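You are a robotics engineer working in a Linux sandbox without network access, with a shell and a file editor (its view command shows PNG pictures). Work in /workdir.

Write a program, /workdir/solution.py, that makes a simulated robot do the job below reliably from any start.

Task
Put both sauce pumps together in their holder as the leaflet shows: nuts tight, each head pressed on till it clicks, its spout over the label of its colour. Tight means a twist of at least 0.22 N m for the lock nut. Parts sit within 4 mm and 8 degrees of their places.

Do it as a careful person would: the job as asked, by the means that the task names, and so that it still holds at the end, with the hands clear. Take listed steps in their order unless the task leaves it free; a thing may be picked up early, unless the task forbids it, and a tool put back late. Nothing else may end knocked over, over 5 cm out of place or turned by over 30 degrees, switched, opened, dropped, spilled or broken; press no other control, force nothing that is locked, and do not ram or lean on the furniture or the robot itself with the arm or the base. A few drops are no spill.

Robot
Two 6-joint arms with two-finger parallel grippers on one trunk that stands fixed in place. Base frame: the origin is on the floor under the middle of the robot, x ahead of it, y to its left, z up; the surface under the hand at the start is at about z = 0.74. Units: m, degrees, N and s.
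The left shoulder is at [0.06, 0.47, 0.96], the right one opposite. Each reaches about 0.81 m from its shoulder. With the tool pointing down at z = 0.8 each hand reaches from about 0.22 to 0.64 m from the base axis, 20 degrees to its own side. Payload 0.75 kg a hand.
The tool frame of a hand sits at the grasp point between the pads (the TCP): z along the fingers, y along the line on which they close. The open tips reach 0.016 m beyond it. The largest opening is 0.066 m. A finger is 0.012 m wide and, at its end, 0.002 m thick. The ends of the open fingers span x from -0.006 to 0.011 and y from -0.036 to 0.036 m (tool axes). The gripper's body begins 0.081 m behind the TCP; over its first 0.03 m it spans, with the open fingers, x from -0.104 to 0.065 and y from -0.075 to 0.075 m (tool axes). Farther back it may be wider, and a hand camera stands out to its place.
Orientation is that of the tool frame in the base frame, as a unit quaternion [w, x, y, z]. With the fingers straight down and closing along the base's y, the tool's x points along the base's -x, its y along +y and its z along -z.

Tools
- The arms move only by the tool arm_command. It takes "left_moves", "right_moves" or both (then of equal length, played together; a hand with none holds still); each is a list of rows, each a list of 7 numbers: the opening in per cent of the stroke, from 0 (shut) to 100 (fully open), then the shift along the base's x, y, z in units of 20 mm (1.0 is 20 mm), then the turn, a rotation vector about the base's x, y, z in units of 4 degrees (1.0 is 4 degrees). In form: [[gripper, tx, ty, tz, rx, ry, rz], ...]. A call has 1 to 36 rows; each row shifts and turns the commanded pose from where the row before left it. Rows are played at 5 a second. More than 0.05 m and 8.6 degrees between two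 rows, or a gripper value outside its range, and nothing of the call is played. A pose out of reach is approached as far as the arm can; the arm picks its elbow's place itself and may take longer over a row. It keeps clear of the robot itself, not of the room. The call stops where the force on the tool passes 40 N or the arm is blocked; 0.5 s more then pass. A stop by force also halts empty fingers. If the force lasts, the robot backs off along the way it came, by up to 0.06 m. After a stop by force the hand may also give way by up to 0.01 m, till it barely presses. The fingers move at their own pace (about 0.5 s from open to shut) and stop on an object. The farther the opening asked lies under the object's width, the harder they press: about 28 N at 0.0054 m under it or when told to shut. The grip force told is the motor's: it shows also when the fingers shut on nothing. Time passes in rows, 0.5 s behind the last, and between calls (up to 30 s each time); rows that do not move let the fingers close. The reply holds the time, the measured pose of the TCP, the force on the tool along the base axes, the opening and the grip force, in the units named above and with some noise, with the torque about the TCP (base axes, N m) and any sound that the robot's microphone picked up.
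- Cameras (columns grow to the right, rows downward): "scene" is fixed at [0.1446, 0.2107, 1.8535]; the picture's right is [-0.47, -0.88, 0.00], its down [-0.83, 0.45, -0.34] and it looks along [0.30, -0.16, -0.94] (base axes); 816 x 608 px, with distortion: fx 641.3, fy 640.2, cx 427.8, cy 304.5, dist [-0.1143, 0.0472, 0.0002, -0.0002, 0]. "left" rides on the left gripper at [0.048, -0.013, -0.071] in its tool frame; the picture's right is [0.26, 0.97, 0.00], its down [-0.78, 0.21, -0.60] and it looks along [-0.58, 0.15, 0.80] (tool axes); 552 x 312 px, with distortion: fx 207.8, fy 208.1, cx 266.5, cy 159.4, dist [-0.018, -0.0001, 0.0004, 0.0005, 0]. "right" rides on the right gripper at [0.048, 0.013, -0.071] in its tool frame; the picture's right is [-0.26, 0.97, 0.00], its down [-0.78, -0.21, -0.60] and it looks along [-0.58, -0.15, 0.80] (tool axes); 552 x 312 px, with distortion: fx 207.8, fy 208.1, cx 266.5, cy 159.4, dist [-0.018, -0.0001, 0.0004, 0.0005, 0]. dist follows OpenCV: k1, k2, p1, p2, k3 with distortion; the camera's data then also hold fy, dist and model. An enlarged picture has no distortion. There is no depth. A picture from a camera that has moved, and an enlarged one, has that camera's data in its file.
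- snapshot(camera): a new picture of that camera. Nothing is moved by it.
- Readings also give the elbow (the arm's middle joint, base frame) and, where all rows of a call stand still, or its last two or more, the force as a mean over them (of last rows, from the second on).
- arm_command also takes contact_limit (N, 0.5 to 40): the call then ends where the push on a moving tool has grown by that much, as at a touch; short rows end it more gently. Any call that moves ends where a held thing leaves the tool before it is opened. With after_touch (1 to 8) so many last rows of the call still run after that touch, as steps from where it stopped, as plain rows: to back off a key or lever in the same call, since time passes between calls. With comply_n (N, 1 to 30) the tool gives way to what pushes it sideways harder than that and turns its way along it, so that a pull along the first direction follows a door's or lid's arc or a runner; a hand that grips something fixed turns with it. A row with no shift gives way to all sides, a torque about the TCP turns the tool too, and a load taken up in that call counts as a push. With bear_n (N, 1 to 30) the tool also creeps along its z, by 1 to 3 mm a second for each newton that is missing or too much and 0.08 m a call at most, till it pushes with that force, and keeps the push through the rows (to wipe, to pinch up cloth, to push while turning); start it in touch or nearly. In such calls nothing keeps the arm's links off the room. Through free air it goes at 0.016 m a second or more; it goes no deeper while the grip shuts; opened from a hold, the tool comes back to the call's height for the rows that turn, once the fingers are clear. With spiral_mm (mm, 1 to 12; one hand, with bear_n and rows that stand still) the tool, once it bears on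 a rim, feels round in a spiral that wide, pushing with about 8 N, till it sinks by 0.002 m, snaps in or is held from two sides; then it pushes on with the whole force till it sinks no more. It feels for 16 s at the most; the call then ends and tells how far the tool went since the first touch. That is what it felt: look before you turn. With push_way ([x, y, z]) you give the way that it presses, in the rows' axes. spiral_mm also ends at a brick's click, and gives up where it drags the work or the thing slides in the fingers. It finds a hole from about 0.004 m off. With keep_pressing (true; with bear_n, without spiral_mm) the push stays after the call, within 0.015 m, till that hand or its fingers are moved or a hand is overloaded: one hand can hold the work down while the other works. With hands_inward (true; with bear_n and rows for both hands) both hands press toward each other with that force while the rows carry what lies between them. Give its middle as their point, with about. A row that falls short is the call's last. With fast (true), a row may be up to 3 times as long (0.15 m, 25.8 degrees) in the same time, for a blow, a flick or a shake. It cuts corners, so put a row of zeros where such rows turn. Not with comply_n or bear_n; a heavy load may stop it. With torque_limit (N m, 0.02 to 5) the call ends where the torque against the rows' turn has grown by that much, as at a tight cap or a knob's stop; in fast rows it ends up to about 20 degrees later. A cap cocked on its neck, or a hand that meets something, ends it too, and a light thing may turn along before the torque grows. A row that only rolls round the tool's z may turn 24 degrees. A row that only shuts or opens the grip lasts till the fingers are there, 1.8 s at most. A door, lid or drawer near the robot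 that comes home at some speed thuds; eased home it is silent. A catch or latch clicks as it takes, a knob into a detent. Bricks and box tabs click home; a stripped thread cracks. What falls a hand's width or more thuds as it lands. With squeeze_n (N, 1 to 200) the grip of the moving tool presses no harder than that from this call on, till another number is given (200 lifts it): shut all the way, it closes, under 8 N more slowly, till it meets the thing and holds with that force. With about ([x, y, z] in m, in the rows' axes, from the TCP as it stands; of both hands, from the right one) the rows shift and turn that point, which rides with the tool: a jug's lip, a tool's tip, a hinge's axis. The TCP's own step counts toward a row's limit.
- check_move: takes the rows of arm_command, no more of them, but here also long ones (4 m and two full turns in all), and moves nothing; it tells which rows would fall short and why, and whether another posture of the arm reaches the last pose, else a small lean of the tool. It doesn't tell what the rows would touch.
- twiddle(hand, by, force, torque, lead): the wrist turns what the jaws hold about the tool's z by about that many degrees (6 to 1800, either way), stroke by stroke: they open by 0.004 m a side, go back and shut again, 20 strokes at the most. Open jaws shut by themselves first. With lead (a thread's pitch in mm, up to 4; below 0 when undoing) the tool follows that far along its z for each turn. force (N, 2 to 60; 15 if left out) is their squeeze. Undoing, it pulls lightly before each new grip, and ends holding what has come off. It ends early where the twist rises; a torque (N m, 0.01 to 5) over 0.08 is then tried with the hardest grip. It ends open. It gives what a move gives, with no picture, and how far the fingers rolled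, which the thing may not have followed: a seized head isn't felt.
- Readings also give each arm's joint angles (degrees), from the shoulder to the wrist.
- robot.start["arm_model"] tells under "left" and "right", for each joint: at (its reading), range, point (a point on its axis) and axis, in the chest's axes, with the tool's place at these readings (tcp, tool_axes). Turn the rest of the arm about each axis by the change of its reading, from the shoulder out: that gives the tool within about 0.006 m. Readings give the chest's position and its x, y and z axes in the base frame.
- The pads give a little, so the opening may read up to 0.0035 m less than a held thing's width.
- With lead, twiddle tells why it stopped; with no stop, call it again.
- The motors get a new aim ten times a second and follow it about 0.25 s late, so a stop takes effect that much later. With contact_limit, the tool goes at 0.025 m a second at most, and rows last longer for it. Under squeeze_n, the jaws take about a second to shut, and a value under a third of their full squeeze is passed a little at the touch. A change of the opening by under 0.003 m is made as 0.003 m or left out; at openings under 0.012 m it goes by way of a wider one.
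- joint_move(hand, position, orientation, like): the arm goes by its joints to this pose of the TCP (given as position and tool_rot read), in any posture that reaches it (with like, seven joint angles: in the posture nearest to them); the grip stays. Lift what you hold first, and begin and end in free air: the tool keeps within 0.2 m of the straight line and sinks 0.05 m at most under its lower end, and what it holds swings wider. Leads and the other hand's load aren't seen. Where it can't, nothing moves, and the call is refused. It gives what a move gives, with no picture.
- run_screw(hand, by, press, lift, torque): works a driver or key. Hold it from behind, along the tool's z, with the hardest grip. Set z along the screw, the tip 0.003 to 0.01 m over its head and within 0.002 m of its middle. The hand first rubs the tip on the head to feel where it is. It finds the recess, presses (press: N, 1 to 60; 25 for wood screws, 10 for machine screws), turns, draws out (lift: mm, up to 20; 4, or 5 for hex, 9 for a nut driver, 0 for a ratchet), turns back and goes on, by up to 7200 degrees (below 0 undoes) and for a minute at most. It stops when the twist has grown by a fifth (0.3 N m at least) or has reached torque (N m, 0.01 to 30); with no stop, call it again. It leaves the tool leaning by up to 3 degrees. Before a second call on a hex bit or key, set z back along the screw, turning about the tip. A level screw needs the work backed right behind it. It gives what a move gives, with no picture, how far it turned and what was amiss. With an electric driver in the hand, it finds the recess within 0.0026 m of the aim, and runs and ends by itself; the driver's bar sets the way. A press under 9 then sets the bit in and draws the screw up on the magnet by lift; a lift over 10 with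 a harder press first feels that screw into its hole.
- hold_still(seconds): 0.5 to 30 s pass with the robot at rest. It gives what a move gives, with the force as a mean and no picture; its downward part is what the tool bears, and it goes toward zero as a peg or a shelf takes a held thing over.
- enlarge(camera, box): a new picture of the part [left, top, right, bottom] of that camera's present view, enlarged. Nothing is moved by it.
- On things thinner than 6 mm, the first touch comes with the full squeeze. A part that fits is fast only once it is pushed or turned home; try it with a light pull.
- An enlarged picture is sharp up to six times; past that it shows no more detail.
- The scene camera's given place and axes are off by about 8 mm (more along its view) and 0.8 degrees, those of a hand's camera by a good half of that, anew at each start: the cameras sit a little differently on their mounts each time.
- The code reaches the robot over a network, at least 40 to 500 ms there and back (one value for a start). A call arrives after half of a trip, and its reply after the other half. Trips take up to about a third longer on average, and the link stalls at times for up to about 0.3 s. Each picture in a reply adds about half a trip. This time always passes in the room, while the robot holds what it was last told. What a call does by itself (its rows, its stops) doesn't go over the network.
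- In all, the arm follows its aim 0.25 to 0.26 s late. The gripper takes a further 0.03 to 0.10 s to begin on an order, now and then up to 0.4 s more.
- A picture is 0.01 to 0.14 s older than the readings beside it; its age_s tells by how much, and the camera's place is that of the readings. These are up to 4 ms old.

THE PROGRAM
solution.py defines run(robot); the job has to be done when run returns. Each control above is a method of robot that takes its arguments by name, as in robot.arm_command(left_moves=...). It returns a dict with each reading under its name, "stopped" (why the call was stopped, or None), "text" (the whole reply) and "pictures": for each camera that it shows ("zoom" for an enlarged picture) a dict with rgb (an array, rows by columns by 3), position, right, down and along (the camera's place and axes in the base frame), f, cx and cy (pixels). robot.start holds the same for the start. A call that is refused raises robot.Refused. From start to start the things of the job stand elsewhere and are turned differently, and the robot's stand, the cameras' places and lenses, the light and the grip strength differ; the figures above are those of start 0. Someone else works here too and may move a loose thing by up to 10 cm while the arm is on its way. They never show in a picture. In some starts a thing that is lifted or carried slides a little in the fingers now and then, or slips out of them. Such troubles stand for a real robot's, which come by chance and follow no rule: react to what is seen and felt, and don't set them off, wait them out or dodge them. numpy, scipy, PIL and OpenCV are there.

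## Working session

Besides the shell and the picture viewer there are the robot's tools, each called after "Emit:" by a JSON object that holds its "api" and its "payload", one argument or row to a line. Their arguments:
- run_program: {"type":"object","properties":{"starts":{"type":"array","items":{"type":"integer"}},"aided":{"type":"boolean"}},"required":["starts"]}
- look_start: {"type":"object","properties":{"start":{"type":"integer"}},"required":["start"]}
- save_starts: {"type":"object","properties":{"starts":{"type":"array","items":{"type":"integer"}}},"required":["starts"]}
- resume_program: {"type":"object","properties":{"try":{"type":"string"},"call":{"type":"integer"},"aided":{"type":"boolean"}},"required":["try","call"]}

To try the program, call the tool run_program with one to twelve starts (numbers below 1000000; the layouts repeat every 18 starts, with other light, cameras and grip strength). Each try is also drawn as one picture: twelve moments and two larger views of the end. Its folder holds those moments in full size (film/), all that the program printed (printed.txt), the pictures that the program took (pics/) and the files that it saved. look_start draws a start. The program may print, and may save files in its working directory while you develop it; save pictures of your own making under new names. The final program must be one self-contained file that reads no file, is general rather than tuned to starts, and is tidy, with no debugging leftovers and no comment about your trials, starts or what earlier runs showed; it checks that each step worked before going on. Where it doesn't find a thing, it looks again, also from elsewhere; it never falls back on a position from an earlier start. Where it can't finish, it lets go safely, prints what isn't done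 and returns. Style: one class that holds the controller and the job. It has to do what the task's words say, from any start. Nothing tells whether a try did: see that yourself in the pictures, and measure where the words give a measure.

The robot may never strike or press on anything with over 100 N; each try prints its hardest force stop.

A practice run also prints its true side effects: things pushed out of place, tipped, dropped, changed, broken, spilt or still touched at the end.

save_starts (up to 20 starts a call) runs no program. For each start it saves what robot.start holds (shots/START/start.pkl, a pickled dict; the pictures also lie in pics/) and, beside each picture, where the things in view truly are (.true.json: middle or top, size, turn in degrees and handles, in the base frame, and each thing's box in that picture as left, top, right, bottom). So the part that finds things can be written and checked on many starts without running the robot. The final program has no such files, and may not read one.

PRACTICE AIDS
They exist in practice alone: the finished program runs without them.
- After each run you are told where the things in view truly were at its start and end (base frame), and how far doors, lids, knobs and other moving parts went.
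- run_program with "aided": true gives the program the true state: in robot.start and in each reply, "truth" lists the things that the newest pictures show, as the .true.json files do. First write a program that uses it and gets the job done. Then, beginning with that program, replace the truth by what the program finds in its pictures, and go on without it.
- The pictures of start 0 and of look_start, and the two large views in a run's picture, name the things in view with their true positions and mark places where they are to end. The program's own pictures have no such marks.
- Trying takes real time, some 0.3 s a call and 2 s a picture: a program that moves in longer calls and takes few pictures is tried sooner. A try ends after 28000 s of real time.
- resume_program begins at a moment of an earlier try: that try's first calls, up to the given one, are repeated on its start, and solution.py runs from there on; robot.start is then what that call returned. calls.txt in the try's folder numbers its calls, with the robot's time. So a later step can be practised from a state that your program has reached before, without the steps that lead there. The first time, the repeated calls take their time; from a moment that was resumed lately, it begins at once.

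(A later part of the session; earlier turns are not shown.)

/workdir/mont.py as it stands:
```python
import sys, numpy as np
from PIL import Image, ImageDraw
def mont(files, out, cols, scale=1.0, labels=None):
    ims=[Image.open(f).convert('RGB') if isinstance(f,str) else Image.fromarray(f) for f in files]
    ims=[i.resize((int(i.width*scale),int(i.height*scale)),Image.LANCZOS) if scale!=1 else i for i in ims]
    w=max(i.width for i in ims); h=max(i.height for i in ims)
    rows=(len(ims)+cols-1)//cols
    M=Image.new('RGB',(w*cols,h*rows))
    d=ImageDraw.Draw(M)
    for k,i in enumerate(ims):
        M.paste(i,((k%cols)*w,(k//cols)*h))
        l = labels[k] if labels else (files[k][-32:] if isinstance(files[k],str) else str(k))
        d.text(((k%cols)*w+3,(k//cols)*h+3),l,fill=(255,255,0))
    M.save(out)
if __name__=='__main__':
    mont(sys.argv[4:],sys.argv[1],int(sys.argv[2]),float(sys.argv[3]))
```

Emit:
{"api": "run_program", "payload": {
  "starts": [400,401,402,403,404,405,406,407,408,409,410,411],
  "aided": true
}}

```text
start 400: the program ran to its end; ended at 2662 s after 1020 calls; force stops 0; side effects: none; picture: runs/040_start400/film.png
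truly, at the start (base frame, m): sauce pump holder middle [0.466, 0.058, 0.787], turned -21.0 degrees; square sauce jar middle [0.575, 0.45, 0.8], turned -17.0 degrees; jar cover middle [0.426, 0.441, 0.76], turned -92.0 degrees; pump barrel middle [0.585, -0.141, 0.808], turned -90.0 degrees; pump plunger middle [0.618, -0.4, 0.79], turned -179.0 degrees; return spring middle [0.51, -0.141, 0.775], turned -90.0 degrees; valve ball middle [0.44, -0.141, 0.753], turned -90.0 degrees; portion collar middle [0.365, -0.141, 0.752], turned -90.0 degrees; square sauce jar middle [0.599, 0.32, 0.8], turned -105.0 degrees; jar cover middle [0.457, 0.298, 0.76], turned 117.0 degrees; pump barrel middle [0.585, -0.206, 0.808], turned -90.0 degrees; pump plunger middle [0.516, -0.421, 0.79], turned -77.0 degrees; return spring middle [0.51, -0.206, 0.775], turned -90.0 degrees; valve ball middle [0.44, -0.206, 0.753], turned -90.0 degrees; portion collar middle [0.365, -0.206, 0.752], turned -90.0 degrees; lock nut middle [0.5, -0.263, 0.757], turned -90.0 degrees
truly, at the end (base frame, m): sauce pump holder middle [0.448, 0.041, 0.787], turned -22.0 degrees; square sauce jar middle [0.513, 0.043, 0.807], turned -23.0 degrees; jar cover middle [0.402, 0.088, 0.868], turned -114.0 degrees; pump barrel middle [0.402, 0.088, 0.831], turned -63.0 degrees; pump plunger middle [0.402, 0.088, 0.906], turned -131.0 degrees; valve ball middle [0.513, 0.043, 0.779], turned -5.0 degrees; portion collar middle [0.513, 0.043, 0.906], turned -134.0 degrees; square sauce jar middle [0.402, 0.088, 0.807], turned -113.0 degrees; jar cover middle [0.514, 0.043, 0.868], turned 65.0 degrees; pump plunger middle [0.513, 0.043, 0.906], turned -50.0 degrees; return spring middle [0.514, 0.042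, 0.826], turned -107.0 degrees; valve ball middle [0.402, 0.088, 0.779], turned -116.0 degrees; portion collar middle [0.402, 0.088, 0.906], turned -37.0 degrees; lock nut middle [0.402, 0.088, 0.886], turned -49.0 degrees; red pump head middle [0.388, 0.056, 0.957], turned -23.0 degrees; lock nut middle [0.514, 0.043, 0.886], turned -107.0 degrees
Setting in the ball: dropped on purpose.
Setting in the spring: the spring is not where it was.
Setting in the spring: the spring is not where it was.
Setting in the spring: the spring is not where it was.
The nut of the yellow pump is tight; it bore a twist of 0.36 N m.
The nut of the red pump is tight; it bore a twist of 0.65 N m.
Setting in the red head: dropped on purpose.
Both pumps are put together.

start 401: the program ran to its end; ended at 2273 s after 919 calls; force stops 0; side effects: none; picture: runs/040_start401/film.png
truly, at the start (base frame, m): sauce pump holder middle [0.452, 0.016, 0.787], turned -90.0 degrees; square sauce jar middle [0.467, 0.401, 0.8], turned -90.0 degrees; jar cover middle [0.34, 0.431, 0.76], turned -29.0 degrees; pump barrel middle [0.535, -0.188, 0.808], turned -89.0 degrees; pump plunger middle [0.521, -0.36, 0.795], turned -27.0 degrees; return spring middle [0.46, -0.19, 0.775], turned -89.0 degrees; valve ball middle [0.39, -0.191, 0.753], turned -89.0 degrees; portion collar middle [0.315, -0.193, 0.752], turned -89.0 degrees; square sauce jar middle [0.511, 0.29, 0.8], turned -90.0 degrees; jar cover middle [0.361, 0.29, 0.76], turned -90.0 degrees; pump barrel middle [0.537, -0.253, 0.808], turned -89.0 degrees; pump plunger middle [0.498, -0.486, 0.79], turned 132.0 degrees; return spring middle [0.462, -0.255, 0.775], turned -89.0 degrees; valve ball middle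 [0.392, -0.256, 0.753], turned -89.0 degrees; portion collar middle [0.317, -0.258, 0.752], turned -89.0 degrees; lock nut middle [0.453, -0.312, 0.757], turned -89.0 degrees
truly, at the end (base frame, m): sauce pump holder middle [0.452, 0.016, 0.787], turned -90.0 degrees; square sauce jar middle [0.479, 0.076, 0.807], turned -92.0 degrees; jar cover middle [0.478, 0.076, 0.868], turned -3.0 degrees; pump plunger middle [0.479, 0.076, 0.906], turned -66.0 degrees; return spring middle [0.478, 0.076, 0.826], turned -47.0 degrees; valve ball middle [0.478, -0.044, 0.779], turned 113.0 degrees; portion collar middle [0.479, 0.076, 0.906], turned -155.0 degrees; square sauce jar middle [0.478, -0.044, 0.807], turned 178.0 degrees; jar cover middle [0.478, -0.044, 0.868], turned -94.0 degrees; pump barrel middle [0.479, 0.076, 0.831], turned -92.0 degrees; pump plunger middle [0.478, -0.044, 0.906], turned -168.0 degrees; return spring middle [0.478, -0.044, 0.826], turned -88.0 degrees; portion collar middle [0.478, -0.043, 0.906], turned -43.0 degrees; lock nut middle [0.478, -0.044, 0.886], turned -102.0 degrees; red pump head middle [0.444, 0.077, 0.957], turned -92.0 degrees; lock nut middle [0.478, 0.076, 0.886], turned -133.0 degrees
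Setting in the jar: dropped on purpose.
The nut of the red pump is tight; it bore a twist of 0.41 N m.
The nut of the yellow pump is tight; it bore a twist of 0.42 N m.
Setting in the red head: dropped on purpose.
Setting in the red head: the red head is not where it was.
Setting in the yellow head: dropped on purpose.
Setting in the yellow head: the yellow head is not where it was.
Setting in the yellow head: the fingers missed the yellow head.
Setting in the yellow head: the fingers missed the yellow head.
Setting in the yellow head: the fingers missed the yellow head.
Setting in the yellow head: the fingers missed the yellow head.
Setting in the yellow head: the yellow head is not where it was.
Setting in the yellow head: the fingers missed the yellow head.
Stopped because the yellow head could not be set in. Not done: head of the yellow pump.

start 402: the program ran to its end; ended at 1005 s after 442 calls; force stops 0; side effects: none; picture: runs/040_start402/film.png
truly, at the start (base frame, m): sauce pump holder middle [0.401, -0.01, 0.787], turned -167.0 degrees; square sauce jar middle [0.53, 0.39, 0.8], turned 65.0 degrees; jar cover middle [0.353, 0.396, 0.76], turned -175.0 degrees; pump barrel middle [0.535, -0.191, 0.808], turned -90.0 degrees; pump plunger middle [0.535, -0.326, 0.795], turned -90.0 degrees; return spring middle [0.46, -0.191, 0.775], turned -90.0 degrees; valve ball middle [0.39, -0.191, 0.753], turned -90.0 degrees; portion collar middle [0.315, -0.191, 0.752], turned -90.0 degrees; square sauce jar middle [0.522, 0.258, 0.8], turned -85.0 degrees; jar cover middle [0.336, 0.248, 0.76], turned 111.0 degrees; pump barrel middle [0.535, -0.256, 0.808], turned -90.0 degrees; pump plunger middle [0.517, -0.369, 0.795],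 turned 146.0 degrees; return spring middle [0.46, -0.256, 0.775], turned -90.0 degrees; valve ball middle [0.39, -0.256, 0.753], turned -90.0 degrees; portion collar middle [0.315, -0.256, 0.752], turned -90.0 degrees; lock nut middle [0.45, -0.313, 0.757], turned -90.0 degrees
truly, at the end (base frame, m): sauce pump holder middle [0.401, -0.01, 0.787], turned -167.0 degrees; square sauce jar middle [0.467, -0.023, 0.807], turned 14.0 degrees; jar cover middle [0.468, -0.023, 0.868], turned -166.0 degrees; pump barrel middle [0.35, -0.052, 0.831], turned -65.0 degrees; pump plunger middle [0.468, -0.023, 0.906], turned -56.0 degrees; return spring middle [0.35, -0.051, 0.826], turned -66.0 degrees; valve ball middle [0.35, -0.052, 0.779], turned 10.0 degrees; portion collar middle [0.315, -0.191, 0.752], turned -90.0 degrees; square sauce jar middle [0.35, -0.051, 0.807], turned -165.0 degrees; jar cover middle [0.351, -0.051, 0.868], turned 105.0 degrees; pump barrel middle [0.468, -0.023, 0.831], turned -86.0 degrees; pump plunger middle [0.442, -0.342, 0.754], turned -102.0 degrees; return spring middle [0.469, -0.024, 0.826], turned -93.0 degrees; valve ball middle [0.468, -0.023, 0.779], turned -82.0 degrees; portion collar middle [0.315, -0.256, 0.752], turned -90.0 degrees; lock nut middle [0.45, -0.313, 0.757], turned -90.0 degrees
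Setting in the plunger: dropped on purpose.
Setting in the plunger: the plunger is out of reach.
Setting in the plunger: the plunger is out of reach.
Setting in the plunger: the plunger is out of reach.
Setting in the plunger: the plunger is out of reach.
Setting in the plunger: the plunger is out of reach.
Setting in the plunger: the plunger is out of reach.
Setting in the plunger: the plunger is out of reach.
Setting in the plunger: the plunger is out of reach.
Stopped because the plunger could not be set in. Not done: plunger of the yellow pump, nut of the red pump, nut of the yellow pump, collar of the red pump, collar of the yellow pump, head of the red pump, head of the yellow pump.

start 403: the program ran to its end; ended at 1568 s after 724 calls; force stops 0; side effects: sp collar0 on the floor; picture: runs/040_start403/film.png
truly, at the start (base frame, m): sauce pump holder middle [0.389, -0.001, 0.787], turned -165.0 degrees; square sauce jar middle [0.501, 0.383, 0.8], turned -93.0 degrees; jar cover middle [0.378, 0.379, 0.76], turned -161.0 degrees; pump barrel middle [0.535, -0.191, 0.808], turned -90.0 degrees; pump plunger middle [0.535, -0.326, 0.795], turned -90.0 degrees; return spring middle [0.46, -0.191, 0.775], turned -90.0 degrees; valve ball middle [0.39, -0.191, 0.753], turned -90.0 degrees; portion collar middle [0.315, -0.191, 0.752], turned -90.0 degrees; square sauce jar middle [0.515, 0.244, 0.8], turned 35.0 degrees; jar cover middle [0.345, 0.254, 0.76], turned -93.0 degrees; pump barrel middle [0.535, -0.256, 0.808], turned -90.0 degrees; pump plunger middle [0.558, -0.473, 0.79], turned -131.0 degrees; return spring middle [0.46, -0.256, 0.775], turned -90.0 degrees; valve ball middle [0.39, -0.256, 0.753], turned -90.0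 degrees; portion collar middle [0.315, -0.256, 0.752], turned -90.0 degrees; lock nut middle [0.45, -0.313, 0.757], turned -90.0 degrees
truly, at the end (base frame, m): sauce pump holder middle [0.389, -0.001, 0.787], turned -165.0 degrees; square sauce jar middle [0.454, -0.011, 0.807], turned -167.0 degrees; jar cover middle [0.454, -0.011, 0.868], turned -168.0 degrees; pump barrel middle [0.338, -0.041, 0.831], turned -72.0 degrees; pump plunger middle [0.338, -0.041, 0.906], turned -61.0 degrees; return spring middle [0.338, -0.042, 0.826], turned -81.0 degrees; valve ball middle [0.338, -0.041, 0.779], turned -11.0 degrees; square sauce jar middle [0.338, -0.041, 0.807], turned 13.0 degrees; jar cover middle [0.338, -0.041, 0.868], turned -79.0 degrees; pump plunger middle [0.454, -0.011, 0.906], turned -89.0 degrees; return spring middle [0.455, -0.011, 0.826], turned -97.0 degrees; valve ball middle [0.455, -0.011, 0.779], turned -89.0 degrees; portion collar middle [0.454, -0.011, 0.906], turned -38.0 degrees; lock nut middle [0.338, -0.041, 0.886], turned -97.0 degrees; red pump head middle [0.338, -0.321, 0.758], turned -90.0 degrees; lock nut middle [0.454, -0.011, 0.886], turned -100.0 degrees
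The nut of the red pump is tight; it bore a twist of 0.59 N m.
The nut of the yellow pump is tight; it bore a twist of 0.42 N m.
Setting in the collar: dropped on purpose.
Stopped because the collar was not found again. Not done: collar of the yellow pump, head of the red pump, head of the yellow pump.

start 404: the program ran to its end; ended at 808 s after 334 calls; force stops 0; side effects: none; picture: runs/040_start404/film.png
truly, at the start (base frame, m): sauce pump holder middle [0.453, 0.017, 0.787], turned 107.0 degrees; square sauce jar middle [0.54, 0.416, 0.8], turned -157.0 degrees; jar cover middle [0.403, 0.424, 0.76], turned -95.0 degrees; pump barrel middle [0.535, -0.191, 0.808], turned -90.0 degrees; pump plunger middle [0.477, -0.481, 0.79], turned -144.0 degrees; return spring middle [0.46, -0.191, 0.775], turned -90.0 degrees; valve ball middle [0.39, -0.191, 0.753], turned -90.0 degrees; portion collar middle [0.315, -0.191, 0.752], turned -90.0 degrees; square sauce jar middle [0.54, 0.276, 0.8], turned -95.0 degrees; jar cover middle [0.391, 0.289, 0.76], turned -95.0 degrees; pump barrel middle [0.535, -0.256, 0.808], turned -90.0 degrees; pump plunger middle [0.558, -0.409, 0.795], turned 45.0 degrees; return spring middle [0.46, -0.256, 0.775], turned -90.0 degrees; valve ball middle [0.39, -0.256, 0.753], turned -90.0 degrees; portion collar middle [0.315, -0.256, 0.752], turned -90.0 degrees; lock nut middle [0.45, -0.313, 0.757], turned -90.0 degrees
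truly, at the end (base frame, m): sauce pump holder middle [0.453, 0.017, 0.787], turned 107.0 degrees; square sauce jar middle [0.411, 0.065, 0.807], turned 107.0 degrees; jar cover middle [0.447, -0.047, 0.868], turned -163.0 degrees; pump barrel middle [0.41, 0.064, 0.831], turned -62.0 degrees; pump plunger middle [0.477, -0.481, 0.79], turned -144.0 degrees; return spring middle [0.46, -0.191, 0.775], turned -90.0 degrees; valve ball middle [0.39, -0.191, 0.753], turned -90.0 degrees; portion collar middle [0.315, -0.191, 0.752], turned -90.0 degrees; square sauce jar middle [0.446, -0.047, 0.807], turned -163.0 degrees; jar cover middle [0.41, 0.064, 0.868], turned -163.0 degrees; pump barrel middle [0.488, -0.272, 0.783], turned -74.0 degrees; pump plunger middle [0.558, -0.409, 0.795], turned 45.0 degrees; return spring middle [0.46, -0.253, 0.776], turned -92.0 degrees; valve ball middle [0.39, -0.256, 0.753], turned -90.0 degrees; portion collar middle [0.315, -0.256, 0.752], turned -90.0 degrees; lock nut middle [0.45, -0.313, 0.757], turned -90.0 degrees
Setting in the cover: the cover caught on the jar.
Setting in the barrel: the barrel slipped out of the fingers.
Stopped because the barrel was not found again. Not done: barrel of the red pump, ball of the red pump, ball of the yellow pump, spring of the red pump, spring of the yellow pump, plunger of the red pump, plunger of the yellow pump, nut of the red pump, nut of the yellow pump, collar of the red pump, collar of the yellow pump, head of the red pump, head of the yellow pump.

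start 405: the program ran to its end; ended at 1996 s after 862 calls; force stops 0; side effects: none; picture: runs/040_start405/film.png
truly, at the start (base frame, m): sauce pump holder middle [0.391, 0.008, 0.787], turned -101.0 degrees; square sauce jar middle [0.578, 0.407, 0.8], turned -16.0 degrees; jar cover middle [0.396, 0.384, 0.76], turned 179.0 degrees; pump barrel middle [0.535, -0.191, 0.808], turned -90.0 degrees; pump plunger middle [0.57, -0.402, 0.795], turned 145.0 degrees; return spring middle [0.46, -0.191, 0.775], turned -90.0 degrees; valve ball middle [0.39, -0.191, 0.753], turned -90.0 degrees; portion collar middle [0.315, -0.191, 0.752], turned -90.0 degrees; square sauce jar middle [0.554, 0.271, 0.8], turned -89.0 degrees; jar cover middle [0.404, 0.267, 0.76], turned -89.0 degrees; pump barrel middle [0.535, -0.256, 0.808], turned -90.0 degrees; pump plunger middle [0.528, -0.472, 0.79], turned -105.0 degrees; return spring middle [0.46, -0.256, 0.775], turned -90.0 degrees; valve ball middle [0.39, -0.256, 0.753], turned -90.0 degrees; portion collar middle [0.315, -0.256, 0.752], turned -90.0 degrees; lock nut middle [0.45, -0.313, 0.757], turned -90.0 degrees
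truly, at the end (base frame, m): sauce pump holder middle [0.391, 0.008, 0.787], turned -101.0 degrees; square sauce jar middle [0.406, -0.056, 0.807], turned -103.0 degrees; jar cover middle [0.427, 0.061, 0.868], turned 168.0 degrees; pump plunger middle [0.427, 0.061, 0.906], turned 125.0 degrees; return spring middle [0.428, 0.06, 0.826], turned -103.0 degrees; valve ball middle [0.406, -0.056, 0.779], turned 12.0 degrees; portion collar middle [0.427, 0.06, 0.906], turned -121.0 degrees; square sauce jar middle [0.428, 0.062, 0.807], turned -102.0 degrees; jar cover middle [0.405, -0.056, 0.868], turned -105.0 degrees; pump barrel middle [0.427, 0.06, 0.831], turned -72.0 degrees; pump plunger middle [0.406, -0.056, 0.906], turned -53.0 degrees; return spring middle [0.407, -0.056, 0.826], turned -94.0 degrees; valve ball middle [0.427, 0.06, 0.779], turned 15.0 degrees; portion collar middle [0.406, -0.056, 0.906], turned -121.0 degrees; lock nut middle [0.427, 0.061, 0.886], turned -98.0 degrees; red pump head middle [0.393, 0.068, 0.957], turned -102.0 degrees
Setting in the nut: dropped on purpose.
The nut of the red pump is tight; it bore a twist of 0.50 N m.
The nut of the yellow pump is tight; it bore a twist of 0.37 N m.
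Setting in the yellow head: dropped on purpose.
Both pumps are put together.

start 406: the program ran to its end; ended at 1851 s after 823 calls; force stops 0; side effects: none; picture: runs/040_start406/film.png
truly, at the start (base frame, m): sauce pump holder middle [0.476, 0.02, 0.787], turned 97.0 degrees; square sauce jar middle [0.505, 0.425, 0.8], turned -48.0 degrees; jar cover middle [0.365, 0.421, 0.76], turned -84.0 degrees; pump barrel middle [0.535, -0.191, 0.808], turned -90.0 degrees; pump plunger middle [0.572, -0.33, 0.795], turned 150.0 degrees; return spring middle [0.46, -0.191, 0.775], turned -90.0 degrees; valve ball middle [0.39, -0.191, 0.753], turned -90.0 degrees; portion collar middle [0.315, -0.191, 0.752], turned -90.0 degrees; square sauce jar middle [0.528, 0.3, 0.8], turned -84.0 degrees; jar cover middle [0.378, 0.285, 0.76], turned -84.0 degrees; pump barrel middle [0.535, -0.256, 0.808], turned -90.0 degrees; pump plunger middle [0.54, -0.451, 0.79], turned -81.0 degrees; return spring middle [0.46, -0.256, 0.775], turned -90.0 degrees; valve ball middle [0.39, -0.256, 0.753], turned -90.0 degrees; portion collar middle [0.315, -0.256, 0.752], turned -90.0 degrees; lock nut middle [0.45, -0.313, 0.757], turned -90.0 degrees
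truly, at the end (base frame, m): sauce pump holder middle [0.476, 0.02, 0.787], turned 97.0 degrees; square sauce jar middle [0.442, 0.076, 0.807], turned -84.0 degrees; jar cover middle [0.442, 0.076, 0.868], turned -86.0 degrees; pump plunger middle [0.442, 0.076, 0.906], turned 121.0 degrees; return spring middle [0.442, 0.076, 0.826], turned -76.0 degrees; valve ball middle [0.456, -0.043, 0.779], turned -66.0 degrees; portion collar middle [0.442, 0.076, 0.906], turned -45.0 degrees; square sauce jar middle [0.456, -0.043, 0.807], turned -175.0 degrees; jar cover middle [0.456, -0.043, 0.868], turned -86.0 degrees; pump plunger middle [0.456, -0.043, 0.906], turned -43.0 degrees; return spring middle [0.456, -0.043, 0.826], turned -91.0 degrees; valve ball middle [0.442, 0.076, 0.779], turned -83.0 degrees; portion collar middle [0.456, -0.043, 0.906], turned -111.0 degrees; lock nut middle [0.456, -0.043, 0.886], turned -108.0 degrees; red pump head middle [0.491, -0.039, 0.957], turned 95.0 degrees; lock nut middle [0.442, 0.076, 0.886], turned -127.0 degrees
Setting in the ball: dropped on purpose.
The nut of the yellow pump is tight; it bore a twist of 0.39 N m.
The nut of the red pump is tight; it bore a twist of 0.50 N m.
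Setting in the red head: dropped on purpose.
Both pumps are put together.

start 407: the program ran to its end; ended at 2480 s after 1048 calls; force stops 0; side effects: none; picture: runs/040_start407/film.png
truly, at the start (base frame, m): sauce pump holder middle [0.502, 0.069, 0.787], turned -88.0 degrees; square sauce jar middle [0.506, 0.494, 0.8], turned 54.0 degrees; jar cover middle [0.376, 0.458, 0.76], turned -94.0 degrees; pump barrel middle [0.585, -0.141, 0.808], turned -90.0 degrees; pump plunger middle [0.556, -0.284, 0.795], turned 41.0 degrees; return spring middle [0.51, -0.141, 0.775], turned -90.0 degrees; valve ball middle [0.44, -0.141, 0.753], turned -90.0 degrees; portion collar middle [0.365, -0.141, 0.752], turned -90.0 degrees; square sauce jar middle [0.585, 0.35, 0.8], turned -133.0 degrees; jar cover middle [0.42, 0.341, 0.76], turned -85.0 degrees; pump barrel middle [0.585, -0.206, 0.808], turned -90.0 degrees; pump plunger middle [0.611, -0.415, 0.79], turned -63.0 degrees; return spring middle [0.51, -0.206, 0.775], turned -90.0 degrees; valve ball middle [0.44, -0.206, 0.753], turned -90.0 degrees; portion collar middle [0.365, -0.206, 0.752], turned -90.0 degrees; lock nut middle [0.5, -0.263, 0.757], turned -90.0 degrees
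truly, at the end (base frame, m): sauce pump holder middle [0.484, 0.067, 0.787], turned -91.0 degrees; square sauce jar middle [0.511, 0.126, 0.807], turned -2.0 degrees; jar cover middle [0.511, 0.126, 0.868], turned 177.0 degrees; pump barrel middle [0.509, 0.007, 0.831], turned -59.0 degrees; pump plunger middle [0.51, 0.126, 0.906], turned 93.0 degrees; valve ball middle [0.509, 0.007, 0.779], turned -24.0 degrees; portion collar middle [0.51, 0.126, 0.906], turned -93.0 degrees; square sauce jar middle [0.509, 0.007, 0.807], turned 178.0 degrees; jar cover middle [0.508, 0.007, 0.868], turned -94.0 degrees; pump plunger middle [0.509, 0.007, 0.906], turned -16.0 degrees; return spring middle [0.511, 0.126, 0.826], turned -58.0 degrees; valve ball middle [0.511, 0.125, 0.779], turned -86.0 degrees; portion collar middle [0.508, 0.007, 0.906], turned -101.0 degrees; lock nut middle [0.508, 0.007, 0.886], turned -86.0 degrees; red pump head middle [0.476, 0.125, 0.957], turned -90.0 degrees; lock nut middle [0.511, 0.126, 0.886], turned -86.0 degrees
Setting in the jar: dropped on purpose.
Setting in the cover: the cover slipped out of the fingers.
Setting in the barrel: the barrel slipped out of the fingers.
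Setting in the nut: the nut caught on the plunger.
The nut of the red pump is tight; it bore a twist of 0.35 N m.
The nut of the yellow pump is tight; it bore a twist of 0.41 N m.
Setting in the red head: dropped on purpose.
Setting in the red head: the red head caught on the plunger.
Setting in the yellow head: the yellow head slipped out of the fingers.
Both pumps are put together.

start 408: the program ran to its end; ended at 2026 s after 889 calls; force stops 0; side effects: none; picture: runs/040_start408/film.png
truly, at the start (base frame, m): sauce pump holder middle [0.483, 0.066, 0.787], turned 24.0 degrees; square sauce jar middle [0.54, 0.449, 0.8], turned -85.0 degrees; jar cover middle [0.391, 0.434, 0.76], turned -85.0 degrees; pump barrel middle [0.535, -0.141, 0.808], turned -90.0 degrees; pump plunger middle [0.52, -0.315, 0.795], turned 79.0 degrees; return spring middle [0.46, -0.141, 0.775], turned -90.0 degrees; valve ball middle [0.39, -0.141, 0.753], turned -90.0 degrees; portion collar middle [0.315, -0.141, 0.752], turned -90.0 degrees; square sauce jar middle [0.57, 0.344, 0.8], turned 1.0 degrees; jar cover middle [0.404, 0.299, 0.76], turned -85.0 degrees; pump barrel middle [0.535, -0.206, 0.808], turned -90.0 degrees; pump plunger middle [0.561, -0.368, 0.795], turned 163.0 degrees; return spring middle [0.46, -0.206, 0.775], turned -90.0 degrees; valve ball middle [0.39, -0.206, 0.753], turned -90.0 degrees; portion collar middle [0.315, -0.206, 0.752], turned -90.0 degrees; lock nut middle [0.45, -0.263, 0.757], turned -90.0 degrees
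truly, at the end (base frame, m): sauce pump holder middle [0.492, 0.081, 0.787], turned 35.0 degrees; square sauce jar middle [0.525, 0.137, 0.807], turned -146.0 degrees; jar cover middle [0.426, 0.068, 0.868], turned -147.0 degrees; pump plunger middle [0.427, 0.068, 0.906], turned -39.0 degrees; return spring middle [0.525, 0.136, 0.826], turned -42.0 degrees; valve ball middle [0.427, 0.068, 0.779], turned -22.0 degrees; portion collar middle [0.525, 0.137, 0.906], turned -129.0 degrees; square sauce jar middle [0.427, 0.069, 0.807], turned -57.0 degrees; jar cover middle [0.525, 0.137, 0.868], turned -58.0 degrees; pump plunger middle [0.525, 0.137, 0.906], turned -93.0 degrees; return spring middle [0.427, 0.068, 0.826], turned -59.0 degrees; valve ball middle [0.525, 0.137, 0.779], turned -58.0 degrees; portion collar middle [0.427, 0.068, 0.906], turned -96.0 degrees; lock nut middle [0.525, 0.137, 0.886], turned -110.0 degrees; red pump head middle [0.445, 0.039, 0.957], turned 32.0 degrees; lock nut middle [0.426, 0.068, 0.886], turned -28.0 degrees
Setting in the jar: the jar is not where it was.
Setting in the plunger: dropped on purpose.
The nut of the yellow pump is tight; it bore a twist of 0.48 N m.
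The nut of the red pump is tight; it bore a twist of 0.37 N m.
Setting in the red head: dropped on purpose.
Both pumps are put together.

start 409: the program ran to its end; ended at 1686 s after 759 calls; force stops 0; side effects: none; picture: runs/040_start409/film.png
truly, at the start (base frame, m): sauce pump holder middle [0.472, -0.049, 0.787], turned 84.0 degrees; square sauce jar middle [0.549, 0.363, 0.8], turned -87.0 degrees; jar cover middle [0.399, 0.356, 0.76], turned -87.0 degrees; pump barrel middle [0.535, -0.241, 0.808], turned -90.0 degrees; pump plunger middle [0.568, -0.427, 0.795], turned 22.0 degrees; return spring middle [0.46, -0.241, 0.775], turned -90.0 degrees; valve ball middle [0.39, -0.241, 0.753], turned -90.0 degrees; portion collar middle [0.315, -0.241, 0.752], turned -90.0 degrees; square sauce jar middle [0.545, 0.245, 0.8], turned -10.0 degrees; jar cover middle [0.374, 0.222, 0.76], turned 18.0 degrees; pump barrel middle [0.535, -0.306, 0.808], turned -90.0 degrees; pump plunger middle [0.496, -0.523, 0.79], turned -19.0 degrees; return spring middle [0.46, -0.306, 0.775], turned -90.0 degrees; valve ball middle [0.39, -0.306, 0.753], turned -90.0 degrees; portion collar middle [0.315, -0.306, 0.752], turned -90.0 degrees; lock nut middle [0.45, -0.363, 0.757], turned -90.0 degrees
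truly, at the end (base frame, m): sauce pump holder middle [0.467, -0.044, 0.787], turned 84.0 degrees; square sauce jar middle [0.447, 0.018, 0.807], turned -97.0 degrees; jar cover middle [0.434, -0.101, 0.868], turned 171.0 degrees; pump plunger middle [0.448, 0.018, 0.906], turned 82.0 degrees; return spring middle [0.434, -0.102, 0.826], turned -65.0 degrees; valve ball middle [0.435, -0.102, 0.779], turned -22.0 degrees; portion collar middle [0.086, -0.15, 0.053], turned -47.0 degrees; square sauce jar middle [0.435, -0.101, 0.807], turned -98.0 degrees; jar cover middle [0.448, 0.017, 0.868], turned -6.0 degrees; pump plunger middle [0.434, -0.102, 0.906], turned 23.0 degrees; return spring middle [0.449, 0.019, 0.826], turned -80.0 degrees; valve ball middle [0.448, 0.018, 0.779], turned -26.0 degrees; portion collar middle [0.448, 0.018, 0.906], turned -24.0 degrees; lock nut middle [0.434, -0.101, 0.886], turned -40.0 degrees; red pump head middle [0.338, -0.371, 0.758], turned -90.0 degrees; lock nut middle [0.448, 0.017, 0.886], turned -93.0 degrees
Setting in the cover: the cover slipped out of the fingers.
The nut of the yellow pump is tight; it bore a twist of 0.38 N m.
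The nut of the red pump is tight; it bore a twist of 0.60 N m.
Setting in the collar: dropped on purpose.
Stopped because the collar was not found again. Not done: collar of the red pump, head of the red pump, head of the yellow pump.

start 410: the program ran to its end; ended at 1002 s after 410 calls; force stops 0; side effects: none; picture: runs/040_start410/film.png
truly, at the start (base frame, m): sauce pump holder middle [0.438, 0.016, 0.787], turned 92.0 degrees; square sauce jar middle [0.58, 0.394, 0.8], turned 163.0 degrees; jar cover middle [0.372, 0.436, 0.76], turned -5.0 degrees; pump barrel middle [0.535, -0.191, 0.808], turned -90.0 degrees; pump plunger middle [0.507, -0.462, 0.79], turned -3.0 degrees; return spring middle [0.46, -0.191, 0.775], turned -90.0 degrees; valve ball middle [0.39, -0.191, 0.753], turned -90.0 degrees; portion collar middle [0.315, -0.191, 0.752], turned -90.0 degrees; square sauce jar middle [0.535, 0.266, 0.8], turned -95.0 degrees; jar cover middle [0.386, 0.279, 0.76], turned -95.0 degrees; pump barrel middle [0.535, -0.256, 0.808], turned -90.0 degrees; pump plunger middle [0.565, -0.483, 0.79], turned 123.0 degrees; return spring middle [0.46, -0.256, 0.775], turned -90.0 degrees; valve ball middle [0.39, -0.256, 0.753], turned -90.0 degrees; portion collar middle [0.315, -0.256, 0.752], turned -90.0 degrees; lock nut middle [0.45, -0.313, 0.757], turned -90.0 degrees
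truly, at the end (base frame, m): sauce pump holder middle [0.438, 0.016, 0.787], turned 92.0 degrees; square sauce jar middle [0.413, -0.044, 0.807], turned 92.0 degrees; jar cover middle [0.409, 0.075, 0.868], turned 3.0 degrees; pump barrel middle [0.414, -0.045, 0.831], turned -67.0 degrees; pump plunger middle [0.507, -0.462, 0.79], turned -3.0 degrees; return spring middle [0.522, -0.197, 0.775], turned -61.0 degrees; valve ball middle [0.414, -0.045, 0.779], turned -58.0 degrees; portion collar middle [0.315, -0.191, 0.752], turned -90.0 degrees; square sauce jar middle [0.409, 0.075, 0.807], turned -177.0 degrees; jar cover middle [0.414, -0.045, 0.868], turned -88.0 degrees; pump barrel middle [0.409, 0.075, 0.831], turned -78.0 degrees; pump plunger middle [0.565, -0.483, 0.79], turned 123.0 degrees; return spring middle [0.409, 0.075, 0.826], turned -72.0 degrees; valve ball middle [0.409, 0.075, 0.779], turned -65.0 degrees; portion collar middle [0.315, -0.256, 0.752], turned -90.0 degrees; lock nut middle [0.45, -0.313, 0.757], turned -90.0 degrees
Setting in the spring: dropped on purpose.
Stopped because the spring was not found again. Not done: spring of the red pump, plunger of the red pump, plunger of the yellow pump, nut of the red pump, nut of the yellow pump, collar of the red pump, collar of the yellow pump, head of the red pump, head of the yellow pump.

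start 411: the program ran to its end; ended at 1806 s after 767 calls; force stops 0; side effects: none; picture: runs/040_start411/film.png
truly, at the start (base frame, m): sauce pump holder middle [0.496, 0.062, 0.787], turned 84.0 degrees; square sauce jar middle [0.55, 0.437, 0.8], turned -90.0 degrees; jar cover middle [0.399, 0.446, 0.76], turned -159.0 degrees; pump barrel middle [0.585, -0.141, 0.808], turned -90.0 degrees; pump plunger middle [0.616, -0.292, 0.795], turned 86.0 degrees; return spring middle [0.51, -0.141, 0.775], turned -90.0 degrees; valve ball middle [0.44, -0.141, 0.753], turned -90.0 degrees; portion collar middle [0.365, -0.141, 0.752], turned -90.0 degrees; square sauce jar middle [0.528, 0.327, 0.8], turned 179.0 degrees; jar cover middle [0.4, 0.301, 0.76], turned -90.0 degrees; pump barrel middle [0.585, -0.206, 0.808], turned -90.0 degrees; pump plunger middle [0.591, -0.421, 0.79], turned 158.0 degrees; return spring middle [0.51, -0.206, 0.775], turned -90.0 degrees; valve ball middle [0.44, -0.206, 0.753], turned -90.0 degrees; portion collar middle [0.365, -0.206, 0.752], turned -90.0 degrees; lock nut middle [0.5, -0.263, 0.757], turned -90.0 degrees
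truly, at the end (base frame, m): sauce pump holder middle [0.448, 0.044, 0.787], turned 81.0 degrees; square sauce jar middle [0.413, -0.012, 0.807], turned -100.0 degrees; jar cover middle [0.431, 0.107, 0.868], turned 168.0 degrees; pump barrel middle [0.414, -0.012, 0.831], turned -78.0 degrees; pump plunger middle [0.431, 0.107, 0.906], turned 139.0 degrees; valve ball middle [0.414, -0.012, 0.779], turned -33.0 degrees; portion collar middle [0.431, 0.107, 0.906], turned -106.0 degrees; square sauce jar middle [0.431, 0.107, 0.807], turned 170.0 degrees; jar cover middle [0.413, -0.012, 0.868], turned -102.0 degrees; pump plunger middle [0.414, -0.012, 0.906], turned -178.0 degrees; return spring middle [0.43, 0.106, 0.826], turned -48.0 degrees; valve ball middle [0.431, 0.107, 0.779], turned -59.0 degrees; portion collar middle [0.414, -0.012, 0.906], turned -109.0 degrees; lock nut middle [0.413, -0.012, 0.886], turned -55.0 degrees; red pump head middle [0.391, -0.434, 0.753], turned -19.0 degrees; lock nut middle [0.431, 0.107, 0.886], turned -31.0 degrees
Setting in the nut: dropped on purpose.
The nut of the yellow pump is tight; it bore a twist of 0.60 N m.
The nut of the red pump is tight; it bore a twist of 0.47 N m.
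Setting in the yellow head: dropped on purpose.
Setting in the yellow head: the yellow head is out of reach.
Setting in the yellow head: the yellow head is out of reach.
Setting in the yellow head: the yellow head is out of reach.
Setting in the yellow head: the yellow head is out of reach.
Setting in the yellow head: the yellow head is out of reach.
Setting in the yellow head: the yellow head is out of reach.
Setting in the yellow head: the yellow head is out of reach.
Stopped because the yellow head could not be set in. Not done: head of the red pump, head of the yellow pump.
```

```bash
cd /workdir; for s in 404 407 409; do echo "#### $s"; grep -B6 "TROUBLE the .* slipped" runs/040_start$s/log.txt | cut -c1-200; done; grep -c "left the tool" runs/040*/log.txt runs/035*/log.txt
```

```text
#### 404
      colour 0.88
   look 148 r barrel 0.83 n103 s1.1 [ 0.1  0.2 -0.   0.   0.  -0. ] T[5 -3 -0 y-90 t0 z0.745]
      colour 0.93
  shut 0.0395 32.9 [ 1.98  0.46  1.5   0.09 -0.51 -0.03]
   look 153 r barrel 0.88 n81 s1.1 [-0.4  0.4  0.7 -0.2  1.5 -0. ] T[6 -3 0 y-90 t1 z0.780]
STOP 155 stopped in row 5 (right hand): the held thing left the tool; the commanded pose is now the measured one [] 0.0656 0.0
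TROUBLE the barrel slipped out of the fingers
#### 407
   look 181 l cover 0.94 n135 s1.7 [ 0.6  2.2  0.4  0.1 -0.   0.3] T[7 -6 0 y-1 t0 z0.745]
      colour 0.88
   look 183 l cover 0.83 n138 s1.0 [-0.1  0.1 -0.   0.  -0.  -0.1] T[7 -6 1 y-1 t0 z0.745]
      colour 0.78
  shut 0.0405 33.1 [ 1.32 -0.04  0.67  0.04 -0.2  -0.25]
STOP 187 stopped in row 5 (left hand): the held thing left the tool; the commanded pose is now the measured one [] 0.0 0.066
TROUBLE the cover slipped out of the fingers
--
   look 274 r barrel 0.86 n99 s0.6 [-0.6 -0.5 -0.  -0.   0.   0. ] T[-0 -4 -0 y-90 t0 z0.745]
      colour 0.94
   look 276 r barrel 0.88 n107 s0.7 [ 0.2  0.  -0.  -0.   0.   0. ] T[-0 -4 0 y-90 t0 z0.745]
      colour 0.91
  shut 0.0403 33.6 [0.76 1.41 0.06 0.28 0.06 0.  ]
STOP 280 stopped in row 6 (right hand): the held thing left the tool; the commanded pose is now the measured one [] 0.066 0.0
TROUBLE the barrel slipped out of the fingers
--
   look 882 r yellow head 0.90 n120 s4.2 [-0.1 -0.7  0.5  0.6  0.5  0.6] 
      colour 0.94
   look 884 r yellow head 0.86 n118 s2.1 [-0.2  0.5  0.2  0.2  0.1  0.1] 
      colour 0.94
  shut 0.036 32.7 [-0.2  -0.13 -0.33 -0.06  0.16  0.46]
STOP 888 stopped in row 5 (right hand): the held thing left the tool; the commanded pose is now the measured one [] 0.066 0.0
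TROUBLE the yellow head slipped out of the fingers
#### 409
      colour 0.86
   look 135 l cover 0.92 n121 s1.0 [ 0.1  0.2 -0.   0.  -0.  -0. ] T[-5 2 -0 y0 t0 z0.745]
      colour 0.57
  shut 0.0414 29.0 [-0.83  0.05 -0.04  0.06  0.27 -0.42]
   look 140 l cover 0.90 n92 s0.3 [ 0.3 -0.1  0.1 -0.  -0.3  0. ] T[-6 1 -0 y0 t0 z0.779]
STOP 142 stopped in row 10 (left hand): the held thing left the tool; the commanded pose is now the measured one ['heard: thud'] 0.0 0.066
TROUBLE the cover slipped out of the fingers
runs/040_start400/log.txt:0
runs/040_start401/log.txt:0
runs/040_start402/log.txt:0
runs/040_start403/log.txt:0
runs/040_start404/log.txt:1
runs/040_start405/log.txt:0
runs/040_start406/log.txt:0
runs/040_start407/log.txt:3
runs/040_start408/log.txt:0
runs/040_start409/log.txt:1
runs/040_start410/log.txt:0
runs/040_start411/log.txt:0
runs/035_start360/log.txt:0
runs/035_start362/log.txt:0
runs/035_start364/log.txt:0
runs/035_start365/log.txt:0
runs/035_start366/log.txt:0
runs/035_start367/log.txt:0
runs/035_start368/log.txt:0
runs/035_start369/log.txt:0
runs/035_start373/log.txt:0
runs/035_start374/log.txt:0
runs/035_start375/log.txt:0
runs/035_start377/log.txt:0
```

View /workdir/runs/040_start404/film.png

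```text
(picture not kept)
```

```bash
cd /workdir && grep -n "TROUBLE\|mark" runs/040_start400/log.txt | cut -c1-120 | head -30; awk '/== mark ball_/{c++} c==2' runs/040_start400/log.txt | head -90 | cut -c1-170
```

```text
53:== mark found call 67 t 166 16:52:40 cpu 33 rss 259
82:== mark jar_yellow call 93 t 224 16:53:43 cpu 35 rss 259
105:== mark jar_red call 116 t 273 16:54:41 cpu 37 rss 259
135:== mark cover_yellow call 145 t 342 16:56:21 cpu 40 rss 259
168:== mark cover_red call 174 t 414 16:57:53 cpu 43 rss 259
194:== mark barrel_yellow call 202 t 484 16:59:25 cpu 46 rss 259
218:== mark barrel_red call 227 t 541 17:00:37 cpu 49 rss 259
227:TROUBLE dropped on purpose
250:== mark ball_yellow call 327 t 769 17:04:10 cpu 57 rss 259
265:== mark ball_red call 350 t 830 17:05:10 cpu 59 rss 259
272:TROUBLE the spring is not where it was
300:TROUBLE the spring is not where it was
326:TROUBLE the spring is not where it was
365:== mark spring_yellow call 467 t 1194 17:15:05 cpu 190 rss 259
388:== mark spring_red call 497 t 1270 17:16:41 cpu 194 rss 259
411:== mark plunger_yellow call 523 t 1333 17:18:09 cpu 197 rss 259
435:== mark plunger_red call 548 t 1396 17:19:41 cpu 200 rss 259
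511:== mark nut_yellow call 675 t 1744 17:33:13 cpu 208 rss 259
595:== mark nut_red call 799 t 2093 17:46:45 cpu 216 rss 259
630:== mark collar_yellow call 835 t 2186 17:49:07 cpu 220 rss 259
665:== mark collar_red call 866 t 2264 17:51:13 cpu 223 rss 259
704:== mark head_yellow call 909 t 2370 17:55:50 cpu 227 rss 259
712:TROUBLE dropped on purpose
791:== mark head_red call 1010 t 2639 18:03:58 cpu 255 rss 259
801:== mark end call 1020 t 2662 18:04:19 cpu 256 rss 259
== mark ball_red call 350 t 830 17:05:10 cpu 59 rss 259
  hold cost 1.3 right
      coils [-0.64 -0.64 -0.67 -0.73 -0.65 -0.68 -0.77 -0.75 -0.67 -0.68 -0.75 -0.73 -0.68 -0.68 -0.75 -0.74]
   look 353 r spring 0.73 n144 s1.7 [ 2.1 -1.7 -0.  -0.  -0.  -0. ] T[-6 1 -0 y-90 t0 z0.745]
      colour 0.74
   look 355 r spring 0.67 n192 s1.0 [ 0.2  0.   0.  -0.  -0.  -0. ] T[-6 1 -0 y-90 t0 z0.745]
      colour 0.65
TROUBLE the spring is not where it was
spring [0.94 0.83 0.58 0.67 0.81 0.81 0.91] colour 0.98 score 0.87 [ 513.67 -206.2   745.04] True 0
spring [0.94 0.83 0.56 0.67 0.82 0.81 0.93] colour 0.98 score 0.88 [ 513.5  -206.92  746.5 ] False 1
spring [0.63 0.72 0.45 0.37] colour 0.96 score 0.54 [495.36 -69.88 751.72] False 7
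spring [0.96 0.63 0.77 0.81 0.78 0.78 0.94] colour 0.95 score 0.87 [ 520.44 -206.1   742.95] False 5
spring [0.   0.56 0.51 0.68] colour 0.94 score 0.44 [510.56 -93.46 748.96] False 3
spring [0.47 0.55 0.   0.  ] colour 0.98 score 0.25 [551.03 -77.77 747.  ] False 0
spring [0.52 0.55 0.82 0.6  0.74] colour 0.83 score 0.68 [516.95 -95.67 749.68] False 81
spring [0.54 0.54 0.81 0.6  0.73] colour 0.90 score 0.67 [512.42 -95.55 750.42] False 81
spring [0.49 0.48 0.58 0.55] colour 0.98 score 0.52 [537.03 -85.77 756.  ] False 90
spring [0.47 0.53 0.48 0.45] colour 0.98 score 0.48 [487.03 -85.77 756.  ] False 90
spring [0.42 0.42 0.52 0.43] colour 0.97 score 0.45 [563.03 -87.77 756.  ] False 90
      coils [-0.7  -0.65 -0.71 -0.69 -0.64 -0.63 -0.68 -0.72 -0.66 -0.69 -0.76 -0.73 -0.73 -0.71 -0.75 -0.74]
  examine [0.76 0.85] [ 513.32 -206.2   744.95] 0 T[-3 0 0 y-90 t0 z0.745]
      coils [-0.71 -0.65 -0.71 -0.71 -0.7  -0.63 -0.7  -0.72 -0.71 -0.69 -0.76 -0.73 -0.74 -0.67 -0.76 -0.75]
  examine [0.77 0.85] [ 513.34 -206.08  744.61] 0 T[-3 0 0 y-90 t0 z0.745]
      coils [-0.53 -0.49 -0.52 -0.51 -0.53 -0.47 -0.5  -0.54 -0.6  -0.49 -0.48 -0.54 -0.5  -0.52 -0.53 -0.53]
  examine [0.67 0.37] [ 492.56 -206.19  764.77] 85 T[-12 1 8 y-90 t0 z0.745]
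      coils [-0.66 -0.69 -0.76 -0.73 -0.73 -0.71 -0.75 -0.74 -0.7  -0.65 -0.71 -0.69 -0.64 -0.63 -0.68 -0.72]
  examine [0.76 0.85] [ 513.32 -206.2   744.95] 0 T[-3 0 0 y-90 t0 z0.745]
      coils [-0.71 -0.69 -0.76 -0.73 -0.74 -0.67 -0.76 -0.75 -0.71 -0.65 -0.71 -0.71 -0.7  -0.63 -0.7  -0.72]
  examine [0.77 0.85] [ 513.34 -206.08  744.61] 0 T[-3 0 0 y-90 t0 z0.745]
      coils [-0.54 -0.52 -0.48 -0.48 -0.52 -0.5  -0.53 -0.5  -0.56 -0.53 -0.51 -0.51 -0.56 -0.55 -0.48 -0.5 ]
  examine [0.61 0.34] [ 550.35 -205.98  764.84] 87 T[-10 0 8 y-90 t0 z0.745]
  hold cost 1.3 right
      coils [-0.67 -0.67 -0.64 -0.7  -0.66 -0.68 -0.67 -0.69 -0.66 -0.71 -0.7  -0.72 -0.71 -0.73 -0.72 -0.7 ]
   look 384 r spring 0.70 n165 s2.0 [ 2.1 -0.5  0.1 -0.  -0.   0. ] T[-6 1 -0 y-90 t0 z0.745]
      colour 0.59
TROUBLE the spring is not where it was
spring [0.82 0.97 0.77 0.95 0.66] colour 0.98 score 0.88 [ 514.9  -141.79  745.04] True 0
spring [0.82 0.97 0.78 0.96 0.65] colour 0.98 score 0.88 [ 514.27 -141.93  746.51] False 0
spring [0. 0. 0. 0. 0.] colour 0.92 score 0.00 [570.79 -16.23 747.  ] False 0
spring [0.81 0.96 0.78 0.96 0.66] colour 0.98 score 0.88 [ 516.99 -141.88  744.69] False 0
spring [0.   0.   0.   0.44 0.  ] colour 0.97 score 0.11 [586.79 -12.23 747.  ] False 0
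spring [0.55 0.53 0.54 0.37] colour 0.96 score 0.50 [488.79 -86.23 747.  ] False 0
spring [0.47 0.53 0.25 0.46 0.95] colour 0.99 score 0.60 [465.85 -65.3  763.24] False 89
      coils [-0.72 -0.69 -0.72 -0.74 -0.58 -0.61 -0.73 -0.72 -0.69 -0.72 -0.77 -0.77 -0.75 -0.75 -0.77 -0.79]
  examine [0.79 0.8 ] [ 514.21 -140.94  745.15] 0 T[-4 -0 -0 y-90 t0 z0.745]
      coils [-0.72 -0.72 -0.72 -0.75 -0.69 -0.68 -0.72 -0.72 -0.69 -0.72 -0.77 -0.78 -0.74 -0.75 -0.77 -0.79]
  examine [0.79 0.8 ] [ 513.63 -140.93  746.41] 0 T[-4 -0 -1 y-90 t0 z0.745]
      coils [-0.5  -0.49 -0.51 -0.49 -0.53 -0.52 -0.5  -0.53 -0.53 -0.55 -0.5  -0.53 -0.52 -0.54 -0.5  -0.51]
  examine [0.62 0.36] [ 492.19 -142.86  766.01] 85 T[-12 -1 6 y-90 t0 z0.745]
      coils [-0.69 -0.72 -0.77 -0.77 -0.75 -0.75 -0.77 -0.79 -0.72 -0.69 -0.72 -0.74 -0.58 -0.61 -0.73 -0.72]
  examine [0.79 0.8 ] [ 514.21 -140.94  745.15] 0 T[-4 -0 -0 y-90 t0 z0.745]
      coils [-0.69 -0.72 -0.77 -0.78 -0.74 -0.75 -0.77 -0.79 -0.72 -0.72 -0.72 -0.75 -0.69 -0.68 -0.72 -0.72]
  examine [0.79 0.8 ] [ 513.63 -140.93  746.41] 0 T[-4 -0 -1 y-90 t0 z0.745]
      coils [-0.5  -0.51 -0.52 -0.53 -0.53 -0.49 -0.5  -0.54 -0.5  -0.49 -0.47 -0.56 -0.49 -0.51 -0.53 -0.54]
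  examine [0.63 0.39] [ 555.48 -137.85  759.62] 84 T[-16 -0 12 y-90 t0 z0.745]
  hold cost 1.4 right
      coils [-0.64 -0.61 -0.74 -0.71 -0.68 -0.66 -0.74 -0.71 -0.64 -0.58 -0.73 -0.71 -0.64 -0.62 -0.74 -0.72]
   look 411 r spring 0.76 n143 s1.2 [ 1.5 -0.8 -0.1 -0.  -0.1  0. ] T[-6 1 -0 y-90 t0 z0.745]
      colour 0.72
   look 413 r spring 0.68 n193 s1.0 [ 0.3  0.  -0.   0.   0.  -0. ] T[-6 1 -0 y-90 t0 z0.745]
      colour 0.66
TROUBLE the spring is not where it was
spring [0.75 0.88 0.65 0.78] colour 0.98 score 0.76 [ 514.99 -140.89  744.95] True 0
spring [0.79 0.89 0.66 0.77] colour 0.98 score 0.78 [ 515.58 -141.47  743.22] False 1
spring [0.49 0.54 0.42 0.51 0.77] colour 0.99 score 0.58 [464.77 -66.75 761.67] False 90
      coils [-0.71 -0.67 -0.72 -0.74 -0.68 -0.64 -0.71 -0.74 -0.67 -0.71 -0.76 -0.76 -0.7  -0.72 -0.76 -0.78]
  examine [0.78 0.78] [ 514.37 -140.69  745.05] 0 T[-4 -0 -0 y-90 t0 z0.745]
      coils [-0.71 -0.7  -0.73 -0.75 -0.69 -0.68 -0.72 -0.74 -0.67 -0.71 -0.75 -0.73 -0.69 -0.72 -0.75 -0.78]
  examine [0.78 0.79] [ 513.94 -140.92  746.25] 0 T[-4 -0 -1 y-90 t0 z0.745]
      coils [-0.56 -0.52 -0.5  -0.5  -0.54 -0.49 -0.49 -0.49 -0.55 -0.5  -0.54 -0.5  -0.54 -0.49 -0.54 -0.51]
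  examine [0.6  0.37] [ 492.05 -142.82  763.21] 88 T[-12 -1 11 y-90 t0 z0.745]
      coils [-0.67 -0.71 -0.76 -0.76 -0.7  -0.72 -0.76 -0.78 -0.71 -0.67 -0.72 -0.74 -0.68 -0.64 -0.71 -0.74]
  examine [0.78 0.78] [ 514.37 -140.69  745.05] 0 T[-4 -0 -0 y-90 t0 z0.745]
      coils [-0.67 -0.71 -0.75 -0.73 -0.69 -0.72 -0.75 -0.78 -0.71 -0.7  -0.73 -0.75 -0.69 -0.68 -0.72 -0.74]
  examine [0.78 0.79] [ 513.94 -140.92  746.25] 0 T[-4 -0 -1 y-90 t0 z0.745]
      coils [-0.5  -0.48 -0.53 -0.48 -0.51 -0.5  -0.51 -0.49 -0.49 -0.49 -0.52 -0.47 -0.49 -0.49 -0.52 -0.52]
  examine [0.58 0.39] [ 544.98 -140.86  756.97] 90 T[-5 -0 18 y-90 t0 z0.745]
  hold cost 1.3 right
      coils [-0.74 -0.77 -0.79 -0.76 -0.78 -0.81 -0.77 -0.73 -0.71 -0.77 -0.76 -0.74 -0.73 -0.79 -0.8  -0.76]
   look 440 r spring 0.79 n140 s2.3 [-0.   2.4  0.1  0.1  0.   0. ] T[-3 -2 -0 y-90 t0 z0.745]
      colour 0.60
   look 442 r spring 0.82 n185 s1.3 [ 0.2  0.1  0.  -0.   0.  -0. ] T[-4 -2 -0 y-90 t0 z0.745]
      colour 0.52
  shut 0.0241 2.9 [ 0.6   0.06  0.66  0.09  0.2  -0.  ]
   look 451 r spring 0.77 n96 s1.5 [ 1.   0.5  1.2 -0.1 -1.   0. ] T[-3 -3 -0 y-91 t1 z0.780]
   look 454 r spring 0.89 n96 s0.6 [-0.2 -0.1  0.   0.2  0.3 -0. ] T[-5 0 -1 y-101 t1 z0.914]
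   look 454 r barrel 0.79 n39 s0.7 [-0.5 -0.5  0.   0.1 -0.  -0.1] T[-3 1 -0 y-82 t0 z0.768]
   look 455 l barrel 0.87 n85 s1.7 [-0.6 -0.6 -0.  -0.  -0.1 -0.1] T[-3 2 -0 y-82 t0 z0.768]
      moved spring (0.84, 2.6)
   look 455 l spring 0.86 n96 s0.8 [-0.5 -1.4  1.2  1.5 -0.1 -0. ] T[-3 2 -1 y-101 t1 z0.914]
```

```bash
cd /workdir && python3 mont.py v/a.png 2 1 runs/040_start400/o/353.jpg runs/040_start400/o/355.jpg runs/040_start400/o/384.jpg runs/040_start400/o/442.jpg; grep -h -A3 "coils" runs/03[25]_start*/log.txt runs/040*/log.txt | grep "look" | awk '{print $5}' | sort | uniq -c | tr '\n' ';'
```

```text
      1 0.67;      1 0.68;      2 0.70;      1 0.73;      2 0.74;      2 0.75;      5 0.76;      3 0.77;      8 0.78;      7 0.79;      4 0.80;      3 0.81;      8 0.82;     10 0.83;      4 0.84;      7 0.85;      7 0.86;      7 0.87;      2 0.88;      9 0.89;      3 0.90;      2 0.91;      7 0.92;      3 0.93;      3 0.94;      1 0.96;      1 0.97;
```

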